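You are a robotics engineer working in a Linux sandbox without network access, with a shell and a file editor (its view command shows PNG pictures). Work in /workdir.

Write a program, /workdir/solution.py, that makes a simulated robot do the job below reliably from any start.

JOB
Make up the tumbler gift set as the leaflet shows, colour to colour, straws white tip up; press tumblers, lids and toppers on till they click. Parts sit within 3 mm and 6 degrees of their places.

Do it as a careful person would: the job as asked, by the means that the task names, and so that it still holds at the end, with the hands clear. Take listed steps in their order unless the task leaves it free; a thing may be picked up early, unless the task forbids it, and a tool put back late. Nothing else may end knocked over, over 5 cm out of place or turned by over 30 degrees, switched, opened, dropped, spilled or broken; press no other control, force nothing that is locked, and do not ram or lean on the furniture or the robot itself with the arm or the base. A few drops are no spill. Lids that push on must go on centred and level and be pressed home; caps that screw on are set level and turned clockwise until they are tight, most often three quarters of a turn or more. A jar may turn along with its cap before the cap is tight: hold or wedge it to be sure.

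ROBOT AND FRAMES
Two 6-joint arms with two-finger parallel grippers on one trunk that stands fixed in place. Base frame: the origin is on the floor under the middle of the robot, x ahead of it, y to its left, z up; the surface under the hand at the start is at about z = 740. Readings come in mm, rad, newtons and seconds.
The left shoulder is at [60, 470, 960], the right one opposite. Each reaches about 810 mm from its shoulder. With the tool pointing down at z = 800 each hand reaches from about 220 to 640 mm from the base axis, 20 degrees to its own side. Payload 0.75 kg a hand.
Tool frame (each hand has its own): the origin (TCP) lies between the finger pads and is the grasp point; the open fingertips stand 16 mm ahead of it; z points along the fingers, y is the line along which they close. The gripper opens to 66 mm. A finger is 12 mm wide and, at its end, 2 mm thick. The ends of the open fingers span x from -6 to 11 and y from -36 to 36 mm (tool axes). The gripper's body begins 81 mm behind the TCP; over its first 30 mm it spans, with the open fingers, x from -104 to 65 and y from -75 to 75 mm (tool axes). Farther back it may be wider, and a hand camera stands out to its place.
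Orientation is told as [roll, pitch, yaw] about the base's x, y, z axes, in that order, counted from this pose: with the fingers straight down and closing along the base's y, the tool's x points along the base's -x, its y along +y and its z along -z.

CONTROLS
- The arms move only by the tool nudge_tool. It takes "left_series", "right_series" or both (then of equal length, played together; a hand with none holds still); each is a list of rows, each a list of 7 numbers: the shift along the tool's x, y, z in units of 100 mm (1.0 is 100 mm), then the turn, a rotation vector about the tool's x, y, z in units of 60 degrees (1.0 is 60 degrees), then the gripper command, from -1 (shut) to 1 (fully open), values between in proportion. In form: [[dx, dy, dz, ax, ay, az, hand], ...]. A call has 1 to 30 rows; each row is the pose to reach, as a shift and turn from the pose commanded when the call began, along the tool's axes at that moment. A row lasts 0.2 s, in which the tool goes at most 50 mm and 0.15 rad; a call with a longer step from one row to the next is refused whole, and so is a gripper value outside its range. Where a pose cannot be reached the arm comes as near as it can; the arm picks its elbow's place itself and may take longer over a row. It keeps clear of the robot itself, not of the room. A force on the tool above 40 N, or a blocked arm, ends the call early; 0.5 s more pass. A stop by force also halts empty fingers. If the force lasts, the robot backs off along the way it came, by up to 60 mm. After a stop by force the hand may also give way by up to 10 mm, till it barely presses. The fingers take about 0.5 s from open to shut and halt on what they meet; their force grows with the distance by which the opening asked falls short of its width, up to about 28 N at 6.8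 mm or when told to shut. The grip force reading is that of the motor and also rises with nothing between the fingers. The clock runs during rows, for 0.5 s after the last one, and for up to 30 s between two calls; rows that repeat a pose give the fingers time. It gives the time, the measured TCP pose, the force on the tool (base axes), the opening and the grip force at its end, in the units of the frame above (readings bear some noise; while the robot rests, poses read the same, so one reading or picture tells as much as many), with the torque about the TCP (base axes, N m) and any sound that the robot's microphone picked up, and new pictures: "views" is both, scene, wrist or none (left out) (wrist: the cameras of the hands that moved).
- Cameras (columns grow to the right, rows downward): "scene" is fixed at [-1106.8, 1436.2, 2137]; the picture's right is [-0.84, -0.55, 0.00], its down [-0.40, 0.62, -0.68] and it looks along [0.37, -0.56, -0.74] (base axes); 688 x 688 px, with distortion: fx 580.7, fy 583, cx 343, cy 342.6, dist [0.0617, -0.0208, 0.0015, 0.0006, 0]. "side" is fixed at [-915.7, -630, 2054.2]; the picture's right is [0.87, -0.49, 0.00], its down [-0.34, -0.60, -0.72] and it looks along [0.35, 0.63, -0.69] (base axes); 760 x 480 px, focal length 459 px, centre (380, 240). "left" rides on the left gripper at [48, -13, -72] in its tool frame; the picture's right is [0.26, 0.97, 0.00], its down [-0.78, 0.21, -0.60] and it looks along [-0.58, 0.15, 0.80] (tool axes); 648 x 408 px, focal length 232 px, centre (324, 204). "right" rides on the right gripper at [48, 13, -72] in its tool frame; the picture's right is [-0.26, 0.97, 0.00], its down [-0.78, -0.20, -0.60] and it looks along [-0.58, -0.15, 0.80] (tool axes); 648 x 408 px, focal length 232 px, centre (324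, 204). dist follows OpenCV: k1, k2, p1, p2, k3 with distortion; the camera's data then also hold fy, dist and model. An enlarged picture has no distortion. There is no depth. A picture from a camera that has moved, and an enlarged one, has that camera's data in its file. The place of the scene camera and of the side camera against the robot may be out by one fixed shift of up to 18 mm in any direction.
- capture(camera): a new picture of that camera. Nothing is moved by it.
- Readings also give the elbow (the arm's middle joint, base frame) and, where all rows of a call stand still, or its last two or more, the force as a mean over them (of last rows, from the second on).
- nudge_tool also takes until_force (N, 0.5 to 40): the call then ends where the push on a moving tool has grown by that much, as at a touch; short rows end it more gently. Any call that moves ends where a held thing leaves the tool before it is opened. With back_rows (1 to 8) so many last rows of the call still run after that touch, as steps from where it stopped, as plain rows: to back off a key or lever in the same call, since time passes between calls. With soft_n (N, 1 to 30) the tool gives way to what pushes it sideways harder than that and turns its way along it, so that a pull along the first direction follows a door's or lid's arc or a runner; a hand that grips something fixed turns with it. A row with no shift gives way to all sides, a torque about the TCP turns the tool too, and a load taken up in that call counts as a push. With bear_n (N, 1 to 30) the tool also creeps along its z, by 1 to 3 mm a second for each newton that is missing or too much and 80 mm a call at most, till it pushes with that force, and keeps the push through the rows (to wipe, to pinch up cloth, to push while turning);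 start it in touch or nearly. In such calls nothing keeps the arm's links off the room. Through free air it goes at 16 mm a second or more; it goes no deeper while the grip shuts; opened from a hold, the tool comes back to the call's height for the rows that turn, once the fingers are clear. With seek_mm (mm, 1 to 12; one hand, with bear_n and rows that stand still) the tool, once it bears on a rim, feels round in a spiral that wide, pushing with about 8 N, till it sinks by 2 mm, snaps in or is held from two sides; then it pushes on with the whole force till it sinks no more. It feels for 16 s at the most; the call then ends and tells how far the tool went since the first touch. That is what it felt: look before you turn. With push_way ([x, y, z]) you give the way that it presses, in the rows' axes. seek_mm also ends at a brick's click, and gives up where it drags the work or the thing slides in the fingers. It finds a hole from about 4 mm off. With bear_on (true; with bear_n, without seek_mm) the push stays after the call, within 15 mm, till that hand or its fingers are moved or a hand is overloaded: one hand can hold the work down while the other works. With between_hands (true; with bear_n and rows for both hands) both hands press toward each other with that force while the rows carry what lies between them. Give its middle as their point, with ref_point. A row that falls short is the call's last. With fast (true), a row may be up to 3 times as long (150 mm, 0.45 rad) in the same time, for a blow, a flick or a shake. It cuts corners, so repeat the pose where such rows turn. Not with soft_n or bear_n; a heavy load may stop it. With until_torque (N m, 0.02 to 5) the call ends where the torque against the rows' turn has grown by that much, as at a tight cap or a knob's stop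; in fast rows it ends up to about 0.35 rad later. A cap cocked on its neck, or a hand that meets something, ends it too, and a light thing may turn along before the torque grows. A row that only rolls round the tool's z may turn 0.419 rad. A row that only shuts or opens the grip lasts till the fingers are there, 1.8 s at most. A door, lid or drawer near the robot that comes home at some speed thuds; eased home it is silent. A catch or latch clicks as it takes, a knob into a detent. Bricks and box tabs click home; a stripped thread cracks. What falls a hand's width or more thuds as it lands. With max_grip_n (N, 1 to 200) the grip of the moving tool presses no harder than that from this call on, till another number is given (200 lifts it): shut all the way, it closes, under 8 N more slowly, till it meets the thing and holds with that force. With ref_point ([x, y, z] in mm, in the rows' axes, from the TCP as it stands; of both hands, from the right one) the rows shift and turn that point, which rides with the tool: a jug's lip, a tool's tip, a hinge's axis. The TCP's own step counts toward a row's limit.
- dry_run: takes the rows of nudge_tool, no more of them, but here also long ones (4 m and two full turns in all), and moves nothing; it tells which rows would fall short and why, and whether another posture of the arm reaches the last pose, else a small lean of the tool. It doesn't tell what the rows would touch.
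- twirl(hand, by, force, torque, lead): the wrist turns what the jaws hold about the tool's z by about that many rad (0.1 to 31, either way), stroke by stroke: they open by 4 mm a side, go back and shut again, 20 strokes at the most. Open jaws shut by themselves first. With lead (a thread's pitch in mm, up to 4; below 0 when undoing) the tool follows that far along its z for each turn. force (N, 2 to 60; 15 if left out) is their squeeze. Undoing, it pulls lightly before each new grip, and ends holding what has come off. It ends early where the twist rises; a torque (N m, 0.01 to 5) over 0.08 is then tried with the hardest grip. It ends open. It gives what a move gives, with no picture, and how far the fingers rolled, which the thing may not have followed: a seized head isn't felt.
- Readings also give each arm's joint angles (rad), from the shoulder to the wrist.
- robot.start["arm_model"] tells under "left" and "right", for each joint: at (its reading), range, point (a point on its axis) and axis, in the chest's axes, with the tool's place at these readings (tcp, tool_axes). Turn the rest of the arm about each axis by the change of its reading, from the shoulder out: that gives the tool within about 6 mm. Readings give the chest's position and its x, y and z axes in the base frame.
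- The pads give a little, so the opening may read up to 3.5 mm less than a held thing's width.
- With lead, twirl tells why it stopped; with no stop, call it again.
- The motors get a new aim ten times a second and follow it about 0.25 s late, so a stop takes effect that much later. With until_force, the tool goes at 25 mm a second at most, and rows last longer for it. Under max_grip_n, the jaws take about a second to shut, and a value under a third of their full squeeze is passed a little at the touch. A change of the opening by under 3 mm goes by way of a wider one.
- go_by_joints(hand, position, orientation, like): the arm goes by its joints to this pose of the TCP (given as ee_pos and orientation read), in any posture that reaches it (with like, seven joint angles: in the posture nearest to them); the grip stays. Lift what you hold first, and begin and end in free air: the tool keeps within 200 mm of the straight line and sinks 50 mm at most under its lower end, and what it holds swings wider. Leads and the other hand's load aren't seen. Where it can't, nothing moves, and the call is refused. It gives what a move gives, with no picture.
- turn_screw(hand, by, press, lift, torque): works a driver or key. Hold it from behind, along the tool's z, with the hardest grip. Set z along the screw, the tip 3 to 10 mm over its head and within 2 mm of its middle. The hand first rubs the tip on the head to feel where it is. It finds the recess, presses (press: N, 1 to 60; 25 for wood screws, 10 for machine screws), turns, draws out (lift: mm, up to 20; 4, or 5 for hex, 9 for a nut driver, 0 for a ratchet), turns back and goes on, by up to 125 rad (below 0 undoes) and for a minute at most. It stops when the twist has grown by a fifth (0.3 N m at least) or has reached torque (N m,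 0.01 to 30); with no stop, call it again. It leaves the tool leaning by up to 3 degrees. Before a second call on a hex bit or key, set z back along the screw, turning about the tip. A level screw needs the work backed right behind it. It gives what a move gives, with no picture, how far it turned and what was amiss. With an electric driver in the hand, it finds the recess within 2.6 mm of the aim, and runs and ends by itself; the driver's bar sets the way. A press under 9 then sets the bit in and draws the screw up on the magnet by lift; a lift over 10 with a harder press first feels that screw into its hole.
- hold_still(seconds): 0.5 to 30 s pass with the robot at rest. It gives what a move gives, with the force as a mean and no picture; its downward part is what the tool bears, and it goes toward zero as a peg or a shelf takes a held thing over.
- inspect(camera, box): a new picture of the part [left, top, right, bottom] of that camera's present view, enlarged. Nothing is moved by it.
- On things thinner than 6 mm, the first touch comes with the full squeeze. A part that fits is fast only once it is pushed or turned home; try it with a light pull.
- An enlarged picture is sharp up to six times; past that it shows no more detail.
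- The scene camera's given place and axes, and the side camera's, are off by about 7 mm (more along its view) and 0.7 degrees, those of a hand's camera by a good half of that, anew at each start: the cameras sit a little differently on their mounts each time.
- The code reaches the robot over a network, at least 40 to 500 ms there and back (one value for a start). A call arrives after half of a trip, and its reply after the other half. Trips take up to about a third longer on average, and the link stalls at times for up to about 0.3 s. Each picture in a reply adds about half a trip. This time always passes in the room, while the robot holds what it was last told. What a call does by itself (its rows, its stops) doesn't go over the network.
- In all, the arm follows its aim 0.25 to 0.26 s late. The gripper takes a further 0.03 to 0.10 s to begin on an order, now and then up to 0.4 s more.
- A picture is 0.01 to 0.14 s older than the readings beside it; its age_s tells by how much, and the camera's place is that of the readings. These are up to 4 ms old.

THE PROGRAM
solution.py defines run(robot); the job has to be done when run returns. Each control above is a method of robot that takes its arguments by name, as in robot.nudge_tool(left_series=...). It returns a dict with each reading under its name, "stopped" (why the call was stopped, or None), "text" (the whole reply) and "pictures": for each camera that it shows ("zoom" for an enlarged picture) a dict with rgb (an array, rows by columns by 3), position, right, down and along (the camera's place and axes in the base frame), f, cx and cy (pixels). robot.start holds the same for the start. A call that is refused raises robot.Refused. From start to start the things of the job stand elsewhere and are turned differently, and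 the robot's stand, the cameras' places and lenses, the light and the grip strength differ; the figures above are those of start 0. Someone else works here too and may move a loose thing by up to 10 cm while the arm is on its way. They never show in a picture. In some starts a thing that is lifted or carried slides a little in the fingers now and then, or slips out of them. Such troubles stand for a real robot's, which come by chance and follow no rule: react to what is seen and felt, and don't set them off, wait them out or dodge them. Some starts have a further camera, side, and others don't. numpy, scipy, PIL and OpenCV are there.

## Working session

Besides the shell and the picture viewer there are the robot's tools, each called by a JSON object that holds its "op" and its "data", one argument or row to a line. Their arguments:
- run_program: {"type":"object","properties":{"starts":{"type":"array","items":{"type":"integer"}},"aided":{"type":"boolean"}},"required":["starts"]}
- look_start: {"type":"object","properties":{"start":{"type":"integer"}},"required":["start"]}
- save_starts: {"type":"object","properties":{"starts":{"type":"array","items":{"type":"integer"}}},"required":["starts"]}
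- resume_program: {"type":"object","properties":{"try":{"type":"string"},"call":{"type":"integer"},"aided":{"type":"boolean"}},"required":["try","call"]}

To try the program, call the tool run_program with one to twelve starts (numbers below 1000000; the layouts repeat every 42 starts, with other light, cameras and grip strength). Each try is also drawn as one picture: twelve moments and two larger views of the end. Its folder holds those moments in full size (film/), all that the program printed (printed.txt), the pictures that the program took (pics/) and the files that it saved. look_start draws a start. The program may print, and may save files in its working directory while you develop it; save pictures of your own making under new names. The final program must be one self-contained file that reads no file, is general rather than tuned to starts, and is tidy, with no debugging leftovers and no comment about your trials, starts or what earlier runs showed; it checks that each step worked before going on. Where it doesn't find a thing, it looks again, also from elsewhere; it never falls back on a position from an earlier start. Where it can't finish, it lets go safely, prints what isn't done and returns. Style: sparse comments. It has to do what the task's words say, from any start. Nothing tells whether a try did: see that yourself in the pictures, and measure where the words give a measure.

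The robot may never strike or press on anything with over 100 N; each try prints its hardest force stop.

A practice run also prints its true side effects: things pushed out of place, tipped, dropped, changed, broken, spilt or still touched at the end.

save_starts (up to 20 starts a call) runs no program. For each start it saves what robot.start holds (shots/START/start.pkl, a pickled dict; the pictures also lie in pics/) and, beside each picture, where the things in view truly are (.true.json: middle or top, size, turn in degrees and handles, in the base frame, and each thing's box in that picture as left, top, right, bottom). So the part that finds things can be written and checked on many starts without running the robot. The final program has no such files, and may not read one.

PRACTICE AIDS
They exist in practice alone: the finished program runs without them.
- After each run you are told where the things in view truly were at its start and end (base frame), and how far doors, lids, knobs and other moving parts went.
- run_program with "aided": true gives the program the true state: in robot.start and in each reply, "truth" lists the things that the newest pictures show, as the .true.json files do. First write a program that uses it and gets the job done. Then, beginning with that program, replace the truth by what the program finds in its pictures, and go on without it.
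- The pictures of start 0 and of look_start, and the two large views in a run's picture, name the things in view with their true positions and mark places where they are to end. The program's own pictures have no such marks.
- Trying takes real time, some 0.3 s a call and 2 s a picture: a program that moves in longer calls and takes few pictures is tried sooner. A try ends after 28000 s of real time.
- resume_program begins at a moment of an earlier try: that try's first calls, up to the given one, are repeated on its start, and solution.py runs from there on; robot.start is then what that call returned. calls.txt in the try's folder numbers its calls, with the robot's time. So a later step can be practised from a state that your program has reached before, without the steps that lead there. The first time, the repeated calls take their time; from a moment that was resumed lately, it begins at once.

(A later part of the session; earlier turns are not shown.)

```bash
cd /workdir; export OMP_NUM_THREADS=1 OPENBLAS_NUM_THREADS=1; grep -h -e MISHAP -e END -e LIMIT -e Error /tmp/f?.txt /tmp/f??.txt /tmp/fF*.txt | cut -c1-120| sed 's/^\[[0-9]*\] //' | uniq -c; cat dev/nt.sh; for r in 3 6 8 13; do echo == $r; grep -E "MISHAP|dropped|located|^\[[0-9]+\] +(held|[a-z]+ [a-z]+: )" runs/012_start$r/notes.txt | grep -v "held cost [0-4]\.. .*None None None" | cut -c1-190; done | head -150
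```

```text
      1 END 0 444 770 66 []
      1 END 1 408 695 53 []
      1 END 2 402 675 119 []
      1 END 3 428 726 75 []
      1 END 4 409 668 61 []
      1 END 5 431 741 65 []
      1 END 6 425 713 58 []
      1 END 7 414 680 56 []
      1 END 8 441 742 89 []
      1 END 9 395 689 52 []
      1 END 10 418 706 54 []
      1 END 11 426 713 63 []
      1 END 12 426 743 79 []
      1 END 13 467 800 107 []
      1 END 14 461 795 94 []
      1 END 15 495 856 104 []
      1 END 16 423 716 72 []
      1 END 17 458 782 100 []
      1 END 18 397 667 59 []
      1 END 19 428 721 82 []
      1 END 20 414 682 59 []
      1 END 21 412 681 50 []
      1 END 22 428 733 62 []
      1 END 23 453 782 99 []
      1 END 24 457 777 97 []
      1 END 25 402 665 46 []
      1 END 26 432 733 70 []
      1 END 27 445 737 69 []
      1 END 28 428 724 71 []
      1 END 29 461 774 78 []
      7 MISHAP teal straw: the teal straw is out of reach
      7 MISHAP purple topper: the purple topper is out of reach
      1 END 3 496 901 177 ['teal straw', 'teal topper', 'purple topper']
      7 MISHAP teal boot: the teal boot is out of reach
      1 END 5 450 816 186 ['teal boot', 'teal tumbler', 'teal lid', 'teal straw', 'teal topper']
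      1 END 7 563 1007 183 []
      7 MISHAP teal straw: the teal straw is out of reach
      1 END 9 578 1081 202 ['teal straw', 'teal topper']
      1 END 10 559 1018 157 []
      7 MISHAP pink topper: the pink topper is out of reach
      1 END 11 547 1001 148 ['pink topper']
      1 END 12 557 1028 203 []
      7 MISHAP pink lid: the pink lid is out of reach
      7 MISHAP teal straw: the teal straw is out of reach
      1 END 14 465 842 182 ['pink lid', 'pink straw', 'teal straw', 'pink topper', 'teal topper']
      7 MISHAP teal straw: the teal straw is out of reach
      7 MISHAP purple topper: the purple topper is out of reach
      1 END 3 496 901 177 ['teal straw', 'teal topper', 'purple topper']
      7 MISHAP teal boot: the teal boot is out of reach
      1 END 5 450 816 186 ['teal boot', 'teal tumbler', 'teal lid', 'teal straw', 'teal topper']
      1 END 7 563 1007 183 []
      7 MISHAP teal straw: the teal straw is out of reach
      1 END 9 578 1081 202 ['teal straw', 'teal topper']
#!/bin/bash
# nt.sh RUN from to
d=$(ls -d /workdir/runs/${1/_/_start}); awk -v a=$2 -v b=$3 '{n=substr($1,2)+0} n>=a&&n<=b' $d/notes.txt | grep -v "${4:-travel}" | sed -e 's/  */ /g' -e "s/'F', //" -e 's/TRUE//' -e 's/; the commanded pose.*//' | cut -c1-200
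== 3
[44] pink boot: left cost 1.8 tilt 9 yaw 0 h 19 axis z 1.00 None None
[74] teal boot: left cost 1.4 tilt 10 yaw -20 h 19 axis z 1.00 None None
[106] purple boot: left cost 1.5 tilt 9 yaw -40 h 19 axis z 1.00 None None
[137] pink tumbler: left cost 0.0 tilt 10 yaw 10 h 109 axis z 1.00 None None
[147] dropped test 12 23 [483.6 331.9 935.4]
[150] MISHAP pink tumbler: test drop
[151] dropped pink tumbler [496.1 287.  823.4]
[168] located pink tumbler [466.8 369.4 808.3] [ -0.4   0.  100. ] TRUE [470.0, 366.0, 809.0] z[744.0, 874.0] tilt 0 yaw -35.0
[168] pink tumbler: left cost 0.0 tilt 10 yaw -10 h 109 axis z 1.00 None None
[199] teal tumbler: left cost 0.0 tilt 10 yaw -10 h 109 axis z 1.00 None None
[233] purple tumbler: left cost 1.3 tilt 30 yaw 0 h 110 axis z 1.00 None None
[243] dropped test 22 30 [467.2 276.7 939.4]
[246] MISHAP purple tumbler: test drop
[247] dropped purple tumbler [433.5 261.7 813.7]
[264] located purple tumbler [487.  394.  771.8] [  0.1 -99.7  -7.3] TRUE [489.0, 393.0, 775.0] z[735.0, 815.0] tilt 86 yaw 2.0
[264] purple tumbler: left cost 10.2 tilt -50 yaw -270 h 80 axis z -0.07 None None
[273]   held cost 7.9 tilt -50 h 79 None None None
[296] MISHAP purple tumbler: the left arm was stopped: stopped in row 5 (left hand): the held thing left the tool; the commanded pose is now the measured one
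[297] dropped purple tumbler [471.9 275.5 706.5]
[382] located purple tumbler [456.7 210.4 829.9] [  -0.1    0.2 -100. ] TRUE [458.0, 208.0, 831.0] z[766.0, 896.0] tilt 180 yaw -77.0
[382] purple tumbler: left cost 18.9 tilt -160 yaw -35 h 45 axis z -1.00 None [300.  70. 930.]
[392]   held cost 18.9 tilt -161 h 45 None [300.  70. 930.] (np.float64(108.89429598921694), array([-0. ,  0.8, -0.5]))
[407]   held cost 6.0 tilt 9 h 110 [282.  36. 742.] None None
[415] purple tumbler: left cost 0.0 tilt 10 yaw -60 h 109 axis z 1.00 None None
[447] pink lid: right cost 1.9 tilt 30 yaw -30 h 17 axis z 1.00 None None
[460] dropped test flip [ 372. -318.  892.]
[463] MISHAP pink lid: test drop
[464] dropped pink lid [ 378.  -304.8  901.6]
[482] located pink lid [ 341.5 -398.6  749.3] [ -0.5   0.  100. ] TRUE [340.0, -400.0, 749.0] z[740.0, 758.0] tilt 0 yaw -104.0
[482] pink lid: right cost 3.2 tilt 30 yaw -80 h 17 axis z 1.00 None None
[519] teal lid: left cost 1.0 tilt 30 yaw -40 h 17 axis z 1.00 None None
[552] purple lid: left cost 1.3 tilt -0 yaw -120 h 15 axis z 1.00 None None
[586] pink straw: right cost 2.3 tilt 40 yaw 70 h 153 axis z 1.00 None None
[636] MISHAP pink straw: the pink straw does not go in
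[673] teal straw: right cost 5.9 tilt 60 yaw -60 h 153 axis z 1.00 None None
[735] purple straw: left cost 5.4 tilt 60 yaw -50 h 153 axis z 1.00 None None
[745] dropped test 27 40 [ 440.5   52.1 1093.3]
[749] MISHAP purple straw: test drop
[750] dropped purple straw [418.9 159.8 951.7]
[770] located purple straw [309.1 133.5 743.1] [-99.4  10.9  -0.7] TRUE [309.0, 131.0, 744.0] z[739.0, 749.0] tilt 90 yaw -97.0
[770] purple straw: left cost 18.9 tilt 80 yaw -186 h 30 axis z -0.01 None [380. -70. 850.]
[781]   held cost 16.2 tilt 79 h 30 None [380. -70. 850.] (np.float64(112.59950962575188), array([-0.7,  0.4, -0.6]))
[794] MISHAP purple straw: the purple straw is out of reach
[796] MISHAP purple straw: the purple straw is out of reach
[797] MISHAP purple straw: the purple straw is out of reach
[798] MISHAP purple straw: the purple straw is out of reach
[799] MISHAP purple straw: the purple straw is out of reach
[800] MISHAP purple straw: the purple straw is out of reach
[805] MISHAP pink topper: the right arm was stopped: stopped in row 10 (right hand): the force on the tool passed its limit at 40 N (the readings are from after the stop); the commanded pose
[814] pink topper: left cost 0.5 tilt 20 yaw -40 h 17 axis z 1.00 None None
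[844] teal topper: right cost 2.1 tilt 9 yaw 40 h 16 axis z 1.00 [330.  24. 742.] None
[854]   held cost 2.0 tilt 8 h 15 [330.  24. 742.] None None
[854] dropped test 5 27 [ 469.6 -284.7  843.6]
[857] MISHAP teal topper: test drop
[858] dropped teal topper [ 462.4 -287.   844.9]
[875] located teal topper [ 463.  -286.9  754.3] [ -0.9  -0.2 100. ] TRUE [462.0, -288.0, 752.0] z[740.0, 765.0] tilt 0 yaw 41.0
[875] teal topper: right cost 9.0 tilt 50 yaw 70 h 18 axis z 1.00 None None
== 6
[54] teal boot: right cost 2.9 tilt 30 yaw -250 h 20 axis z 1.00 None None
[82] pink boot: left cost 2.1 tilt 20 yaw 0 h 20 axis z 1.00 None None
[113] purple boot: left cost 3.8 tilt 10 yaw -40 h 19 axis z 1.00 [426.   0. 742.] None
[123]   held cost 3.8 tilt 11 h 19 [426.   0. 742.] None None
[129] purple boot: right cost 1.7 tilt 10 yaw 20 h 19 axis z 1.00 None None
[132] MISHAP purple boot: the purple boot is not where it was
[153] located purple boot [429.7 -56.3 752.7] [  0.1   0.  100. ] TRUE [431.0, -56.0, 753.0] z[740.0, 766.0] tilt 0 yaw -52.0
[153] purple boot: right cost 2.1 tilt 20 yaw 60 h 20 axis z 1.00 None None
[187] teal tumbler: right cost 0.9 tilt 30 yaw 60 h 110 axis z 1.00 None None
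[219] pink tumbler: left cost 1.4 tilt 30 yaw 20 h 110 axis z 1.00 None None
[253] purple tumbler: left cost 2.1 tilt 10 yaw -10 h 109 axis z 1.00 [300. -66. 742.] None
[263]   held cost 2.1 tilt 10 h 109 [300. -66. 742.] None None
[269] purple tumbler: right cost 0.1 tilt 10 yaw 60 h 109 axis z 1.00 None None
[302] teal lid: right cost 3.9 tilt 31 yaw 50 h 17 axis z 1.00 None None
[337] pink lid: right cost 3.9 tilt 39 yaw -30 h 17 axis z 1.00 None None
[371] purple lid: right cost 0.4 tilt 10 yaw 30 h 16 axis z 1.00 None None
[385] dropped test flip [ 462. -276.  892.]
[388] MISHAP purple lid: test drop
[389] dropped purple lid [ 474.8 -283.3  898.5]
[406] located purple lid [ 319.  -337.6  767.9] [26.9 87.1 41.1] TRUE [319.0, -336.0, 768.0] z[734.0, 802.0] tilt 66 yaw -140.0
[406] purple lid: right cost 2.7 tilt 30 yaw 69 h 13 axis z 0.41 None None
[437] teal straw: right cost 1.9 tilt 40 yaw -20 h 153 axis z 1.00 None None
[448] dropped test 24 26 [ 534.8  -56.6 1098.3]
[451] MISHAP teal straw: test drop
[452] dropped teal straw [538.8 -44.3 938.4]
[462] located teal straw NOT TRUE [636.0, -28.0, 744.0] z[739.0, 749.0] tilt 90 yaw 178.0
[482] located teal straw [634.1 -27.1 743.4] [ 3.3 99.9 -0.1] TRUE [636.0, -28.0, 744.0] z[739.0, 749.0] tilt 90 yaw 178.0
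[482] MISHAP teal straw: the teal straw is out of reach
[484] MISHAP teal straw: the teal straw is out of reach
[486] MISHAP teal straw: the teal straw is out of reach
[488] MISHAP teal straw: the teal straw is out of reach
[490] MISHAP teal straw: the teal straw is out of reach
[492] MISHAP teal straw: the teal straw is out of reach
[494] pink straw: right cost 5.7 tilt 60 yaw -90 h 153 axis z 1.00 None None
[528] purple straw: right cost 0.8 tilt 30 yaw 0 h 152 axis z 1.00 None None
[558] pink topper: left cost 1.5 tilt 30 yaw -90 h 17 axis z 1.00 None None
[569] dropped test 9 28 [351.4   9.8 831.5]
[572] MISHAP pink topper: test drop
[573] dropped pink topper [330.7  32.4 796.7]
[592] located pink topper [360.5 -15.9 753.9] [  0.5  -0.2 100. ] TRUE [363.0, -16.0, 752.0] z[740.0, 765.0] tilt 0 yaw -4.0
[592] pink topper: left cost 1.6 tilt 30 yaw -20 h 17 axis z 1.00 None None
[623] purple topper: right cost 1.1 tilt 20 yaw -260 h 17 axis z 1.00 None None
== 8
[62] purple boot: left cost 3.3 tilt 20 yaw -70 h 20 axis z 1.00 None None
[93] teal boot: left cost 3.6 tilt -10 yaw -40 h 19 axis z 1.00 None None
[126] pink boot: left cost 1.6 tilt 10 yaw -50 h 19 axis z 1.00 None None
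[157] purple tumbler: left cost 0.4 tilt 20 yaw -10 h 110 axis z 1.00 None None
[194] teal tumbler: left cost 0.0 tilt 10 yaw -30 h 109 axis z 1.00 None None
[226] pink tumbler: left cost 0.0 tilt 10 yaw -10 h 109 axis z 1.00 None None
[263] purple lid: right cost 3.7 tilt 30 yaw -30 h 17 axis z 1.00 None None
[273] dropped test 9 26 [ 428.  -154.6  961.8]
[276] MISHAP purple lid: test drop
[277] dropped purple lid [ 426.5 -166.1  946.8]
[297] located purple lid [ 434.  -164.7  753.2] [  0.3  -0.1 100. ] TRUE [435.0, -163.0, 753.0] z[744.0, 762.0] tilt 0 yaw 67.0
[297] purple lid: right cost 2.4 tilt 30 yaw -30 h 17 axis z 1.00 None None
[329] teal lid: right cost 5.9 tilt 40 yaw -40 h 17 axis z 1.00 None None
[364] pink lid: left cost 0.1 tilt 10 yaw -60 h 16 axis z 1.00 None None
[376] dropped test flip [414. 324. 862.]
[379] MISHAP pink lid: test drop
[380] dropped pink lid [408.7 310.9 867.7]
[397] located pink lid [488.2 300.3 753.2] [ -0.   -0.1 100. ] TRUE [486.0, 303.0, 753.0] z[744.0, 762.0] tilt 0 yaw 86.0
[397] pink lid: left cost 0.1 tilt 10 yaw -40 h 16 axis z 1.00 None None
[426] purple straw: right cost 2.4 tilt 40 yaw 80 h 153 axis z 1.00 None None
[466] teal straw: right cost 5.7 tilt 60 yaw -240 h 153 axis z 1.00 None None
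[476] dropped test 25 40 [ 500.6  -99.9 1108.4]
[479] MISHAP teal straw: test drop
[480] dropped teal straw [ 453.7 -138.9  974.1]
[499] located teal straw [580.3   8.2 744. ] [64.5 76.4  0.2] TRUE [579.0, 11.0, 744.0] z[739.0, 750.0] tilt 90 yaw 140.0
[499] MISHAP teal straw: the teal straw is out of reach
[501] MISHAP teal straw: the teal straw is out of reach
[503] MISHAP teal straw: the teal straw is out of reach
[505] MISHAP teal straw: the teal straw is out of reach
[507] MISHAP teal straw: the teal straw is out of reach
[509] MISHAP teal straw: the teal straw is out of reach
[511] pink straw: right cost 3.6 tilt -70 yaw -30 h 113 axis z 1.00 None [380. -70. 930.]
[520]   held cost 3.2 tilt -70 h 113 None [460. -70. 850.] (np.float64(151.6398812714348), array([ 1. , -0. , -0.3]))
[555] purple topper: left cost 1.8 tilt 30 yaw -10 h 17 axis z 1.00 None None
[587] pink topper: right cost 2.0 tilt 10 yaw 20 h 16 axis z 1.00 [336.  36. 742.] None
[597]   held cost 2.0 tilt 10 h 16 [336.  36. 742.] None None
[604] pink topper: left cost 0.0 tilt 10 yaw -60 h 16 axis z 1.00 None None
== 13
[54] purple boot: left cost 1.6 tilt 21 yaw -10 h 20 axis z 1.00 None None
[57] MISHAP purple boot: the purple boot is not where it was
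[71] located purple boot [664.7 352.5 752.3] [  0.1   0.4 100. ] TRUE [669.0, 352.0, 753.0] z[740.0, 766.0] tilt 0 yaw 165.0
[71] purple boot: left cost 5.2 tilt 40 yaw -60 h 21 axis z 1.00 None None
[100] teal boot: left cost 1.4 tilt 10 yaw -20 h 19 axis z 1.00 None None
[129] pink boot: left cost 1.6 tilt -0 yaw -30 h 18 axis z 1.00 None None
[161] purple tumbler: left cost 0.7 tilt 20 yaw -30 h 110 axis z 1.00 None None
[172] dropped test 26 29 [538.6 107.7 946.2]
[176] MISHAP purple tumbler: test drop
[177] dropped purple tumbler [515.8  59.8 826. ]
```

```bash
cd /workdir; dev/nt.sh 012_3 246 300; cat dev/rep.py
```

```text
[246] MISHAP purple tumbler: test drop
[247] dropped purple tumbler [433.5 261.7 813.7]
[257] sightings 0.62 [489. 401.8 769.5] [-0.1 -1. -0. ] 0.35 [746.9 597.3 808.8] [-1. -0.1 0.1] 0.35 [429. 333.2 827. ] [-0.5 -0.8 0.3] 0.17 [484.3 350.2 925.3] [ 0.7 0.6 -0.3]
[264] pose 0.77 merit 25 [487. 394. 771.8] [ 0. -1. -0.1] ['120 0.61', '135 0.49', '230 0.50']
[264] pose 0.77 merit -6 [486.5 395.7 770.8] [-0. 1. 0.] ['213 0.61', '135 0.45', '128 0.27']
[264] located purple tumbler [487. 394. 771.8] [ 0.1 -99.7 -7.3]  [489.0, 393.0, 775.0] z[735.0, 815.0] tilt 86 yaw 2.0
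[264] purple tumbler: left cost 10.2 tilt -50 yaw -270 h 80 axis z -0.07 None None
[266] look l f439 purple tumbler 73 0.74 4
[268] look l f434 purple tumbler 80 0.61 2
[268] servo [-0.5 2.5 -0.6]
[270] look l f338 purple tumbler 171 0.68 6
[270] servo [ 1.1 0.9 -0.7]
[271] gap 53.4 ([5.3, -3.8, 0.4], 33.0)
[273] look l f232 purple tumbler 158 0.70 0
[273] held cost 7.9 tilt -50 h 79 None None None
[275] retry Fit(seen=119, share=np.float64(0.3949579831932773), surprise=np.float64(0.05448165286190575))
[275] look l f232 purple boot 0 0.00 0 !! | purple tumbler 119 0.39 0 !!
[275] observe cost 12.2 doubt 7.0 at -140
[277] retry Fit(seen=128, share=np.float64(0.3828125), surprise=np.float64(0.08739893214979613))
[277] look l f344 purple boot 0 0.00 0 !! | purple tumbler 128 0.38 0 !!
[278] look r f477 purple boot 21 1.00 0 | purple tumbler 67 0.64 0
[278] observe cost 12.1 doubt 2.3 at -149
[280] retry Fit(seen=127, share=np.float64(0.3937007874015748), surprise=np.float64(0.40642142663961317))
[280] look l f342 purple boot 0 0.00 0 !! | purple tumbler 127 0.39 0 !!
[281] look r f573 purple boot 7 0.86 0 !! | purple tumbler 94 0.54 0
[281] observe cost 11.8 doubt 1.0 at 73
[283] retry Fit(seen=128, share=np.float64(0.359375), surprise=np.float64(1.139918610676755))
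[283] look l f341 purple boot 0 0.00 0 !! | purple tumbler 128 0.36 1 !!
[284] look r f468 purple boot 26 0.92 2 | purple tumbler 62 0.55 1
[286] retry Fit(seen=122, share=np.float64(0.3442622950819672), surprise=np.float64(1.919114749486908))
[286] look l f341 purple boot 0 0.00 0 !! | purple tumbler 122 0.34 2 !!
[287] look r f518 purple boot 15 0.93 2 | purple tumbler 65 0.49 1
[288] servo [-0.2 -0.5 -0.2]
[289] above est off [-0.2 -0.4 25.3] lean [ 0. -0.1] ([-0.5, -0.8, -3.0], 33.4) 53.4  [465.0, 203.0, 857.0] z[792.0, 923.0] tilt 179 base [465.0, 204.0, 775.0] z[762.0, 788.0] t0
[291] in est off [-0.2 -0. 15.9] lean [-0.1 0.1] ([8.0, -0.9, -3.0], 32.4) 53.4  [465.0, 204.0, 848.0] z[782.0, 913.0] tilt 179 base [465.0, 204.0, 775.0] z[762.0, 788.0] t0
[293] down est off [ 0.1 -0.4 -0.5] lean [0.1 0.2] ([9.2, -1.6, -0.9], 33.0) 53.4  [465.0, 204.0, 831.0] z[766.0, 897.0] tilt 179 base [465.0, 203.0, 775.0] z[762.0, 788.0] t0
[294] pushed [-0.2 0.5 -0. ] ([2.2, -4.9, 17.5], 32.8)
[295] pushed [ 0.7 4.5 -0. ] ([5.7, -10.3, 17.8], 33.1)
[296] TEXT stopped in row 5 (left hand): the held thing left the tool
[296] MISHAP purple tumbler: the left arm was stopped: stopped in row 5 (left hand): the held thing left the tool
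[297] dropped purple tumbler [471.9 275.5 706.5]
exec(open('/workdir/dev/lib.py').read())
from PIL import Image
class A: pass
class Run:
    def __init__(s,name):
        s.dir=(glob.glob('/workdir/runs/'+name.replace('_','_start')) or glob.glob(f'/workdir/runs/{name}*'))[0]; s.D=pickle.load(open(s.dir+'/log.pkl','rb')); s.log=s.D['log']; s.looks=dict(s.D['looks'])
        files=[f for f in sorted(glob.glob(s.dir+'/pics/*.png'),key=lambda f:int(os.path.basename(f).split('_')[0])) if not os.path.basename(f).startswith('000') and not f.endswith(('scene.png','side.png'))]
        calls=[i+1 for i,(n,k,o) in enumerate(s.log) for c in o['pictures'] if c not in('scene','side')]
        s.file=dict(zip(calls,files))
    def truth(s,n,first=False):
        T={}
        for _,k,o in s.log[:n]:
            for t in o.get('truth') or []: T[t['name']]=t
        return T
    def pic(s,n):
        p=dict(next(iter(s.log[n-1][2]['pictures'].values()))); p['rgb']=np.array(Image.open(s.file[n]).convert('RGB')); return p
    def at(s,n):
        d=pickle.loads(s.looks[n]); arms=[]
        for a in d['arms']:
            b=A(); b.__dict__.update(a); arms.append(b)
        w=World(arms)
        for kind,col,i,p,R,h,seated in d['things']:
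            t=Thing(kind,col,i); t.p,t.R,t.holder,t.seated=p,R,None if h is None else arms[h],seated; w.things.append(t)
        for t,g in zip(w.things,d["grasped"]): t.grasped=g
        w.x,w.P=d['x'],d['P']
        return w,w.view(arms[d['arm']],s.pic(n)),[w.things[i] for i in d['want']]
if __name__=='__main__':
    r=Run(sys.argv[1]); ims=[]; raw='raw' in sys.argv; k=float(os.environ.get('K',1.2))
    for n in [int(a) for a in sys.argv[2:] if a.isdigit()] or sorted(r.looks):
        w,v,ts=r.at(n); print(n,[(str(t),w.fit(v,t)) for t in ts])
        im=draw(w,v,ts,k) if not raw else cv2.resize(np.clip(v.image,0,255).astype(np.uint8),None,fx=k,fy=k,interpolation=cv2.INTER_CUBIC)[::-1,::-1,::-1].copy()
        im=cv2.resize(im,(int(648*k),int(408*k))); cv2.putText(im,str(n),(5,20),0,.7,(0,255,255),2); ims.append(im)
    sheet(ims,int(os.environ.get('C',2)))
```

```bash
cd /workdir; export OMP_NUM_THREADS=1 OPENBLAS_NUM_THREADS=1; sed -n 1,260p dev/src/3_find.py; cat dev/raw.py; python3 dev/rep.py 012_3 raw 260 262 264 268 273 278
```

```text
# ---------------------------------------------------------------- finding things

CELL = 3.0
GROUND = np.stack(np.meshgrid(np.arange(252, 828, CELL), np.arange(-660, 780, CELL), TABLE + 2, indexing='ij'), -1)[:, :, 0]


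def arcs(radius, heights, start, stop, count):
    angles = np.linspace(start, stop, count) * DEG
    return [(radius * np.cos(a), radius * np.sin(a), z) for a in angles for z in heights]


def drum(radius, foot, top):
    return {'paint': arcs(radius, [foot + 3], -60, 60, 5) + arcs(radius - 3, [top], 90, 270, 5) + [(radius / 2, 0, top)],
            'other': arcs(radius + 3.5, [foot - 1], -80, 80, 5) + arcs(radius + 3.5, [top], 100, 260, 5)}


# What points about a standing part look like; x is towards the camera.
PROBES = {
    'ring': {'paint': arcs(33.5, [27], 0, 330, 12), 'wood': arcs(43, [21], -105, 105, 8)},
    'boot': drum(30, 0, 26),
    'lid': drum(27, 8, 18),
    'topper': drum(10, 3, 20),
    'tumbler': {'paint': arcs(26.5, [15, 45, 75, 110], -45, 45, 3), 'dark': arcs(17, [130], 0, 300, 6),
                'other': arcs(34, [0], -50, 50, 3) + arcs(34, [30, 70, 110], -90, 90, 2)},
    'straw': {'paint': arcs(1, range(40, 141, 20), 0, 0, 1),
              'other': arcs(9, range(40, 141, 25), -90, 90, 2) + [(0, 0, 160), (7, 0, 10)]},
}


def unclaimed(view, solids):
    """The part of a picture that the known things do not cover."""
    covered = np.zeros(view.free.shape, np.uint8)
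    for solid in solids:
        if view.depth(solid).min() > 20:
            cv2.fillConvexPoly(covered, cv2.convexHull(np.rint(view.project(solid)).astype(np.int32)), 1)
    return 1 - cv2.dilate(covered, np.ones((3, 3))).astype(np.float32)


def evidence(view, kind, colour, solids=()):
    """For each spot of the table: how well the part would fit the picture there, and how well it is seen."""
    clear = unclaimed(view, solids)
    paint = view.field('swirl' if kind == 'tumbler' else colour, colour, 0.7)
    pictures = {'paint': cv2.dilate(paint, np.ones((3, 3))) if kind == 'ring' else paint, 'other': 1 - paint,
                'wood': view.tint('wood'), 'dark': ramp(view.image.max(2), 130, 90)}
    middle = GROUND + UP * np.mean(PROBES[kind]['paint'], 0)[2]
    ray = middle - view.p
    weight = view.read(clear, middle) * np.minimum(350 / norm(ray), 1) ** 2
    if kind in ('tumbler', 'straw'):
        weight *= ramp(norm(unit(ray)[..., :2]), 0.2, 0.6)
    likely = view.read(np.maximum(cv2.dilate(paint, np.ones((9, 9))), (kind == 'ring') * pictures['wood']), middle) > 0.3
    spots = GROUND[likely][:, None]
    turned = np.swapaxes(spin(2, bearing(view.p - spots[:, 0])), 1, 2)
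    score = likely.astype(np.float32)
    for look, points in PROBES[kind].items():
        points = spots + np.array(points, float) @ turned
        seen = view.read(clear, points).mean(1)
        score[likely] *= ramp(view.read(clear * pictures[look], points).mean(1) / np.maximum(seen, 0.7), 0.15, 1)
        weight[likely] *= seen
    return score, weight


def votes(views, kind, colour, solids):
    total, weights = 0, 0.25
    for view in views:
        score, weight = evidence(view, kind, colour, solids)
        weight = cv2.blur(weight, (3, 3))
        total += weight * (0.8 * cv2.dilate(score, np.ones((3, 3))) + 0.2 * cv2.blur(score, (3, 3)))
        weights += weight
    return total / weights


def peaks(field, count):
    found, field = [], field.copy()
    for _ in range(count):
        at = np.unravel_index(field.argmax(), field.shape)
        found.append((field[at], GROUND[at]))
        field[norm(GROUND - GROUND[at]) < 30] = 0
    return found


def find_stand(view):
    """Score, colours in order, middle and yaw of the best row of three rings in a picture."""
    rings = {colour: peaks(cv2.blur(evidence(view, 'ring', colour)[0], (3, 3)), 2) for colour in COLOURS}
    best = 0.0, None, None, None
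    for k in range(3):
        colours = COLOURS[k:] + COLOURS[:k]
        for (a, first), (b, middle), (c, last) in itertools.product(*(rings[colour] for colour in colours)):
            askew = norm((first + last) / 2 - middle) / 20 + abs(norm(last - first) - 2 * RING_PITCH) / 70
            score = (a * b * c) ** (1 / 3) * (1 - askew ** 2)
            if score > best[0]:
                best = score, colours, (first + middle + last) / 3, bearing(last - first)
    return best


def surround(points, reach):
    return (np.reshape(points, (-1, 1, 3)) + reach * np.vstack([np.eye(3), -np.eye(3)])).reshape(-1, 3)


class Traces:
    """What some pictures show of one part's colour, apart from the things that are known."""

    def __init__(self, thing, views, point, scene):
        self.thing, self.layers = thing, []
        alike = [p + piece_points(piece, 2) @ R.T for other, (p, R), _ in scene for piece in other.pieces
                 if piece.paint == thing.colour or piece.paint == 'swirl' and other.colour == thing.colour]
        solids = [solid for *_, solid in scene]
        for view in views:
            telling = unclaimed(view, alike)
            gap = {'tumbler': 30, 'lid': 48}.get(thing.kind, 0) * view.f / max(norm(point - view.p), 150)
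            paint = closed(view.tint(thing.colour) * telling, gap)
            telling *= np.maximum(unclaimed(view, solids), paint)
            self.layers.append((view, paint * telling, telling))

    def share(self, points, blur=0, normals=None, pool=()):
        """How far the pictures agree that points have the colour."""
        hits, seen = 0, 0.5
        for view, paint, telling in self.layers:
            facing = 1 if normals is None else ((view.p - points) * normals).sum(-1) > 0
            paint = np.minimum(cv2.dilate(paint, np.ones((blur, blur))), telling) if blur else paint
            hits, seen = hits + facing * view.read(paint, points), seen + facing * view.read(telling, points)
        return hits.sum(pool) / seen.sum(pool)

    def rays(self, blob):
        """Origins and directions of lines of sight through the patches of colour that lie over a blob."""
        origins, rays, reach = [], [], self.thing.height + self.thing.radius
        for view, paint, _ in self.layers:
            patches = ndimage.label(ndimage.binary_dilation(paint > 0.5, iterations=2))[0] * (paint > 0.5)
            touched = np.unique(view.read(patches, surround(blob, self.thing.radius / 2)))
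            rows, columns = np.nonzero(np.isin(patches, touched[touched > 0]))
            sight = unit(np.c_[(np.c_[columns, rows] - view.centre) / view.f, np.ones(len(rows))]) @ view.R.T
            sight = sight[norm(np.cross(blob.mean(0) - view.p, sight)) < reach]
            rays += list(np.random.default_rng(0).permutation(sight)[:min(len(sight) // 4, 70)])
            origins += [view.p] * (len(rays) - len(origins))
        return np.reshape(origins, (-1, 3)), np.reshape(rays, (-1, 3))

    def rate(self, middles, axes, origins, rays):
        """How well the part would lie within its colour, and cover it, at each of these middles and axes."""
        thing, turned = self.thing, np.swapaxes(frame(axes), 1, 2)
        pieces = [piece for piece in thing.pieces if piece.paint in (thing.colour, 'swirl')]
        body = np.vstack([piece_points(piece._replace(foot=piece.foot + 1.5, top=piece.top - 1.5),
                                       -2 - piece.bevel_top / 2, 8, int(piece.top - piece.foot) // 20 + 2)
                          for piece in pieces])
        feet = middles - axes * thing.height / 2
        points = feet[:, None] + body @ turned
        inside = self.share(points, 0, body * [1, 1, 0] @ turned if thing.kind == 'tumbler' else None, 1)
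        covered = np.any([np.isfinite(entries(origins - feet[:, None], rays, axes[:, None], 0, piece.radius + 1.5,
                                              piece.foot - 1, piece.top + 1)) for piece in pieces], 0)
        lowest = points[..., 2].min(1)
        return (inside * (0.3 + 0.7 * covered.sum(1) / max(len(rays), 1))
                - 0.05 * abs(axes[:, 2]) * norm(axes[:, :2]) - ramp(lowest, TABLE - 3, TABLE - 25))

    def poses(self, blob):
        """Ratings, middles and axes of the part within a blob of points, for each way that it may lie."""
        chance, found, size = np.random.default_rng(0), [], self.thing.height
        longest, sights = np.linalg.svd(blob - blob.mean(0), full_matrices=False)[2][0], self.rays(blob)
        for facing in np.vstack([UP, -UP, longest, -longest, spin(2, np.arange(6) * np.pi / 3)[..., 0]]):
            middles = (blob.mean(0) + blob[chance.integers(len(blob), size=10)]) / 2
            axes = np.tile(facing, (10, 1))
            for noise in 0.7 ** np.arange(8):
                shifts, turns = chance.normal(size=(2, 10, 16, 3)) * noise * (np.arange(16) > 0)[:, None]
                slides = axes[:, None] * chance.normal(size=(10, 16, 1)) * noise * size / 8
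                middles = (middles[:, None] + 6 * shifts + slides).reshape(-1, 3)
                axes = unit(axes[:, None] + turns * min(0.2, 20 / size)).reshape(-1, 3)
                ratings = self.rate(middles, axes, *sights) - (axes @ facing < 0.7)
                best = np.argsort(-ratings)[:10]
                middles, axes = middles[best], axes[best]
            found.append((ratings.max(), middles.mean(0), unit(axes.mean(0))))
        found.sort(key=lambda pose: -pose[0])
        found = [pose for i, pose in enumerate(found) if pose[0] > found[0][0] - 0.1
                 and all(pose[2] @ earlier[2] < 0.94 for earlier in found[:i])][:5]
        for rating, middle, axis in found[:]:
            rest = np.r_[middle[:2], TABLE + 2 + (size / 2 if abs(axis[2]) > 0.7 else self.thing.radius)]
            square = unit(axis * (UP if abs(axis[2]) > 0.7 else 1 - UP))
            if 3 < norm(rest - middle) + norm(square - axis) * size / 2 < 8 + size / 5:
                found.append((rating, rest, square))
        return found


def openness(view, p, R):
    """How far a picture bears out which end of a boot is open: the closed end is evenly shaded."""
    facing = unit(view.p - p - 13 * R[:, 2]) @ R[:, 2]
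    spokes = spin(2, np.arange(24) * np.pi / 12)[:, None, :, 0] * np.arange(0, 26, 1.5)[:, None]
    shades = view.read(cv2.GaussianBlur(view.image.mean(2), (0, 0), 1), p + (spokes + 26 * (facing > 0) * UP) @ R.T)
    return facing * np.clip(np.median(np.ptp(np.log(shades + 1), axis=1)) / 0.04 - 2, -1, 1) * shades.all(1).mean()


def blobs(voxels, field):
    """The connected parts of a field as arrays of their strongest points, the strongest first."""
    labels = ndimage.label(field, np.ones((3, 3, 3)))[0][field > 0]
    voxels, field = voxels[field > 0], field[field > 0]
    parts = [(field[labels == k], voxels[labels == k]) for k in np.flatnonzero(np.bincount(labels) > 3)]
    return [points[values > values.max() - 0.12] for values, points in sorted(parts, key=lambda part: -part[0].max())]


def cores(mask, gap, width):
    """The stretches of a mask that are so wide, once its narrow gaps are closed."""
    return ndimage.maximum_filter(ndimage.minimum_filter(ndimage.maximum_filter(mask, gap), gap + width - 1), width)


class Terrain:
    """Whatever else is on the table, as heights over a grid."""

    STEP = 2 * CELL
    SPOTS = GROUND[::2, ::2]
    LEVELS = TABLE + 2 + STEP * np.arange(56)
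    VOXELS = (SPOTS[:, :, None] + np.outer(LEVELS - LEVELS[0], UP)).astype(np.float32)

    def __init__(self, heights, bare):
        self.heights, self.bare = heights, bare
        solid = self.LEVELS <= heights[..., None]
        self.distances = self.STEP * (ndimage.distance_transform_edt(~solid) - ndimage.distance_transform_edt(solid))

    def bare_around(self):
        """How far the ground is bare about each spot."""
        return self.STEP * ndimage.distance_transform_edt(np.pad(self.bare, 1))[1:-1, 1:-1]

    def clearance(self, points):
        cells = np.moveaxis(points - self.SPOTS[0, 0], -1, 0) / self.STEP
        beside = np.maximum(-cells[0], 0) * self.STEP
        return ndimage.map_coordinates(self.distances, cells, order=1, mode='nearest') + beside - self.STEP / 2

    @classmethod
    def unseen(cls):
        return cls(np.where(cls.SPOTS[..., 0] > 620, TABLE + 300, TABLE + 190), np.zeros(cls.SPOTS.shape[:2], bool))

    @classmethod
    def carved(cls, views, solids):
        """Bare ground shows no edges; on the rest, things rise as far as the pictures agree on colour or black."""
        voxels, marked, seen, edged = cls.VOXELS, 0, 0, 0
        for view in views:
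            image, clear = cv2.GaussianBlur(view.image, (0, 0), 0.8), unclaimed(view, solids) * view.free
            high, light = image.max(2), np.percentile(image.mean(2), 90)
            ink = (np.ptp(image, axis=2) > 0.25 * high + 8) | (high < 0.28 * light)
            edges = np.hypot(*np.gradient(np.log(image.mean(2) + 10))) > 0.035
            layers = np.dstack([clear, clear * ndimage.maximum_filter(ink, 3), clear * (ink | edges)])
            depth, uv = view.depth(voxels), view.project(voxels).reshape(len(voxels), -1, 2)
            shown = sample(layers, uv).reshape(voxels.shape) * (ramp(depth, 750, 450) * (depth > 40))[..., None]
            seen, marked, edged = seen + shown[..., 0], marked + shown[..., 1], edged + shown[:, :, 0, 2]
        taken = np.zeros(edged.shape, np.uint8)
        for solid in solids:
            cells = np.rint((solid - cls.SPOTS[0, 0])[:, 1::-1] / cls.STEP).astype(np.int32)
            cv2.fillConvexPoly(taken, cv2.convexHull(cells), 1)
        busy = (edged > 0.3 * seen[:, :, 0] - 0.1) & ~ndimage.binary_dilation(taken, iterations=2)
        bulky = cores(busy, 3, 9)
        solid = (ndimage.uniform_filter(1.0 * (marked > 0.72 * seen + 0.5), 2) > 0.6) & bulky[..., None]
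        heights = np.where(solid, cls.LEVELS, cls.LEVELS[0]).max(2).clip(max=TABLE + 240)
        tall = ndimage.maximum_filter(np.where(heights > TABLE + 110, heights + 20, 0), (13, 23)) * cores(busy, 7, 9)
        heights = np.max([ndimage.maximum_filter(heights, 3) * bulky, tall, TABLE + 2 + 6 * busy], 0)
        return cls(heights, heights < TABLE + 3)


# raw.py RUN:n ...  raw pictures (nearest later look)
import sys; _a=sys.argv; sys.argv=['x']; __name__='x'
exec(open('/workdir/dev/rep.py').read()); R={}; ims=[]; k=float(os.environ.get('K',.8))
for a in _a[1:]:
    if ':' in a: name,a=a.split(':')
    r=R.get(name) or R.setdefault(name,Run(name)); n=min(x for x in r.file if x>=int(a))
    im=cv2.resize(r.pic(n)['rgb'],(int(648*k),int(408*k)),interpolation=cv2.INTER_AREA)[::-1,::-1,::-1].copy(); cv2.putText(im,f'{name} {n}',(5,20),0,.6,(0,255,255),2); ims.append(im)
sheet(ims,int(os.environ.get('C',3)))
260 []
262 []
264 []
268 [('purple tumbler', Fit(seen=80, share=np.float64(0.6125), surprise=np.float64(2.159003610323488)))]
273 [('purple tumbler', Fit(seen=158, share=np.float64(0.7025316455696202), surprise=np.float64(0.1661256219255317)))]
278 [('purple boot', Fit(seen=21, share=np.float64(1.0), surprise=np.float64(0.28553277217984113))), ('purple tumbler', Fit(seen=67, share=np.float64(0.6417910447761194), surprise=np.float64(0.05970982464213121)))]
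```

View /workdir/pics/m.png

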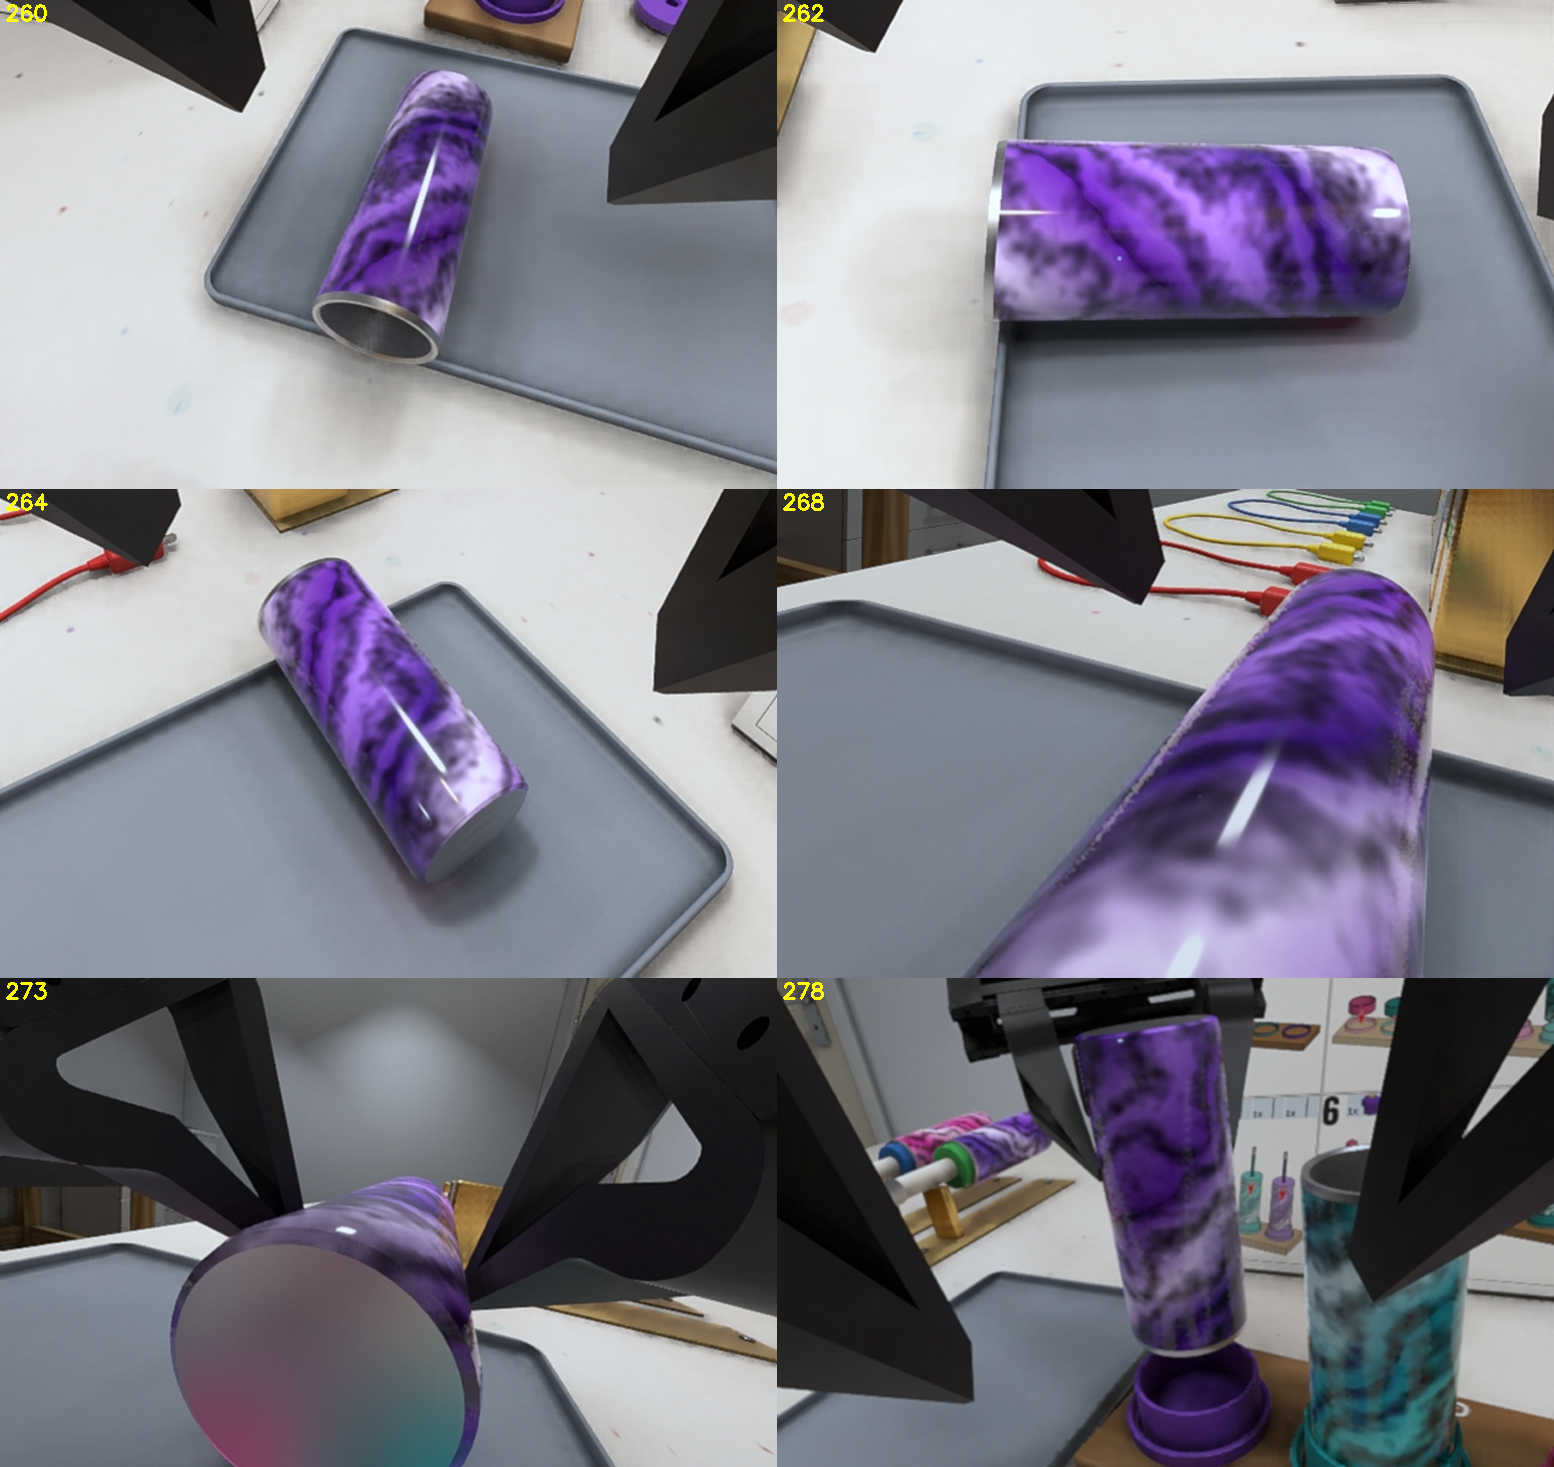

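```bash
cd /workdir; cat dev/lt.py dev/cases.py; grep -E "dropped [a-z]+ [a-z]+ |located" runs/012_start*/notes.txt | grep -v test | cut -c6-190 | tail -14
```

```text
# lt.py [case numbers]: offline search test on recorded pictures
import sys,os; _b=sys.argv; sys.argv=['y']
exec(open('/workdir/dev/loc.py').read())
CASES=[('010_1','tumbler:pink',(118,125),(128,132),None),('010_1','tumbler:pink',(196,203),(206,210),None),('010_1','straw:purple',(550,557),(560,567),(.53,.84,-.12)),
('010_7','boot:pink',(64,71),(74,78),None),('010_7','boot:pink',(64,71),(81,85),None),('010_7','tumbler:purple',(362,369),(372,379),(.88,-.32,.35)),('010_7','tumbler:purple',(446,453),(518,525),(.88,-.32,.35)),
('010_0','tumbler:pink',(223,227),(229,233),(0,0,1)),('010_0','tumbler:pink',(287,291),(293,297),(0,0,1)),('010_1','boot:teal',(360,364),(366,370),(0,0,1)),('010_1','boot:teal',(376,380),(382,386),(0,0,1)),
('010_1','lid:purple',(485,492),(495,502),(0,0,1)),('010_1','boot:pink',(62,66),(68,72),(0,0,1))]
if os.path.exists('/workdir/dev/cases.py'): exec(open('/workdir/dev/cases.py').read())
RUNS={}
def load(i):
    name,kc,wide,close,axis=CASES[i]; kind,col=kc.split(':')
    if name not in RUNS:
        RUNS.clear(); r=Run(name); sv=[n for n in sorted(r.looks) if not pickle.loads(r.looks[n])['want']][:20]; first=[n for n in sorted(r.looks) if pickle.loads(r.looks[n])['want']][0]
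        w0,_,_=r.at(first); V0=views_in(r,w0,sv); scout(w0).revisit(V0,0); RUNS[name]=r,w0,V0,w0.scene()
    r,w0,V0,sc=RUNS[name]; rg=lambda a:[n for n in sorted(r.looks) if a[0]<=n<=a[1]]
    w,_,_=r.at(wide[0]); s=scout(w); t=s.parts[kind,col]; s.first_views=V0; s.first_scene=[(w.things[w0.things.index(a)],b,c) for a,b,c in sc]
    a=r.truth(close[1])[tname(t)]; t.p=t.holder=None; t.last=np.array(a['centre'],float)
    return s,t,views_in(r,w,rg(wide)),views_in(r,w,rg(close)),a
if _b[0].endswith('lt.py'):
  ims=[]
  for i in [int(x) for x in _b[1:] if x.isdigit()] or range(len(CASES)):
    s,t,V,C,a=load(i); w=s.world; print('CASE',i,*CASES[i][:2],'TRUE',a['centre'],'tilt',a['tilt'],CASES[i][4] or '',end=''); t0=time.time()
    if 'w' in _b: C=V
    if 'q' in _b: DBG.note=lambda *a:None
    s.revisit(V,4); S=s.sightings(t,V,t.last)
    if S: print('   S',[(m-a['centre']).round().tolist() for m,ax in S[:2]],end='')
    for m,ax in S[:2] if C else ():
        s.circle=lambda *a,**k:C; s.scrutinise(t,V,m,ax)
        if t.p is not None: break
    if t.p is None: print('   -> NOT FOUND')
    else: R=w.pose(t)[1]; print('   ->',w.point(t,t.height/2)-a['centre'],R[:,2],'tilt %.0f'%(np.arccos(R[2,2])/DEG),'t %.0f'%(time.time()-t0))
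    if 'v' in _b: ims+=[cv2.resize(draw(w,v,[t] if t.p is not None else [s.stand],1),(486,306)) for v in C[:3]]
  if ims: sheet(ims,3)
CASES+=[('011_2', 'boot:purple', (71, 78), (79, 78), None), ('011_2', 'tumbler:purple', (96, 103), (104, 110), None), ('011_2', 'lid:purple', (131, 135), (136, 142), None), ('011_2', 'straw:purple', (161, 168), (169, 178), None), ('011_2', 'topper:purple', (197, 204), (205, 214), None), ('011_2', 'lid:pink', (237, 241), (242, 247), None), ('011_2', 'boot:pink', (264, 271), (272, 278), None), ('011_2', 'topper:pink', (296, 303), (304, 303), None), ('011_2', 'straw:pink', (322, 329), (330, 336), None), ('011_2', 'tumbler:pink', (354, 361), (362, 368), None), ('011_2', 'topper:teal', (386, 393), (394, 400), None), ('011_2', 'tumbler:teal', (438, 445), (446, 455), None), ('011_5', 'tumbler:teal', (73, 80), (81, 87), None), ('011_5', 'topper:teal', (105, 112), (113, 122), None), ('011_5', 'lid:teal', (129, 136), (137, 145), None), ('011_5', 'boot:teal', (183, 190), (191, 200), None), ('011_5', 'boot:purple', (239, 246), (247, 256), None), ('011_5', 'tumbler:purple', (274, 278), (279, 284), None), ('011_5', 'topper:pink', (368, 375), (376, 384), None), ('011_5', 'lid:pink', (406, 413), (414, 420), None), ('011_12', 'tumbler:teal', (62, 66), (67, 72), None), ('011_12', 'lid:teal', (114, 121), (122, 131), None), ('011_12', 'boot:teal', (152, 159), (160, 166), None), ('011_12', 'lid:purple', (186, 190), (191, 197), None), ('011_12', 'tumbler:purple', (218, 225), (226, 235), None), ('011_12', 'topper:purple', (252, 259), (260, 259), None), ('011_12', 'boot:purple', (278, 285), (286, 295), None), ('011_12', 'tumbler:pink', (350, 357), (358, 357), None), ('011_12', 'boot:pink', (396, 400), (401, 406), None), ('011_17', 'tumbler:pink', (62, 69), (70,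 76), None), ('011_17', 'boot:pink', (93, 100), (101, 107), None), ('011_17', 'topper:pink', (144, 151), (152, 158), None), ('011_17', 'lid:pink', (180, 187), (188, 194), None), ('011_17', 'lid:purple', (214, 221), (222, 228), None), ('011_17', 'tumbler:purple', (265, 269), (270, 275), None), ('011_17', 'boot:purple', (297, 304), (305, 311), None), ('011_17', 'lid:teal', (338, 345), (346, 355), None), ('011_17', 'topper:teal', (371, 378), (379, 387), None), ('011_17', 'tumbler:teal', (404, 411), (412, 421), None)]
012_start6/notes.txt:[153] located purple boot [429.7 -56.3 752.7] [  0.1   0.  100. ] TRUE [431.0, -56.0, 753.0] z[740.0, 766.0] tilt 0 yaw -52.0
012_start6/notes.txt:[389] dropped purple lid [ 474.8 -283.3  898.5]
012_start6/notes.txt:[406] located purple lid [ 319.  -337.6  767.9] [26.9 87.1 41.1] TRUE [319.0, -336.0, 768.0] z[734.0, 802.0] tilt 66 yaw -140.0
012_start6/notes.txt:[452] dropped teal straw [538.8 -44.3 938.4]
012_start6/notes.txt:[462] located teal straw NOT TRUE [636.0, -28.0, 744.0] z[739.0, 749.0] tilt 90 yaw 178.0
012_start6/notes.txt:[482] located teal straw [634.1 -27.1 743.4] [ 3.3 99.9 -0.1] TRUE [636.0, -28.0, 744.0] z[739.0, 749.0] tilt 90 yaw 178.0
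012_start6/notes.txt:[573] dropped pink topper [330.7  32.4 796.7]
012_start6/notes.txt:[592] located pink topper [360.5 -15.9 753.9] [  0.5  -0.2 100. ] TRUE [363.0, -16.0, 752.0] z[740.0, 765.0] tilt 0 yaw -4.0
012_start8/notes.txt:[277] dropped purple lid [ 426.5 -166.1  946.8]
012_start8/notes.txt:[297] located purple lid [ 434.  -164.7  753.2] [  0.3  -0.1 100. ] TRUE [435.0, -163.0, 753.0] z[744.0, 762.0] tilt 0 yaw 67.0
012_start8/notes.txt:[380] dropped pink lid [408.7 310.9 867.7]
012_start8/notes.txt:[397] located pink lid [488.2 300.3 753.2] [ -0.   -0.1 100. ] TRUE [486.0, 303.0, 753.0] z[744.0, 762.0] tilt 0 yaw 86.0
012_start8/notes.txt:[480] dropped teal straw [ 453.7 -138.9  974.1]
012_start8/notes.txt:[499] located teal straw [580.3   8.2 744. ] [64.5 76.4  0.2] TRUE [579.0, 11.0, 744.0] z[739.0, 750.0] tilt 90 yaw 140.0
```

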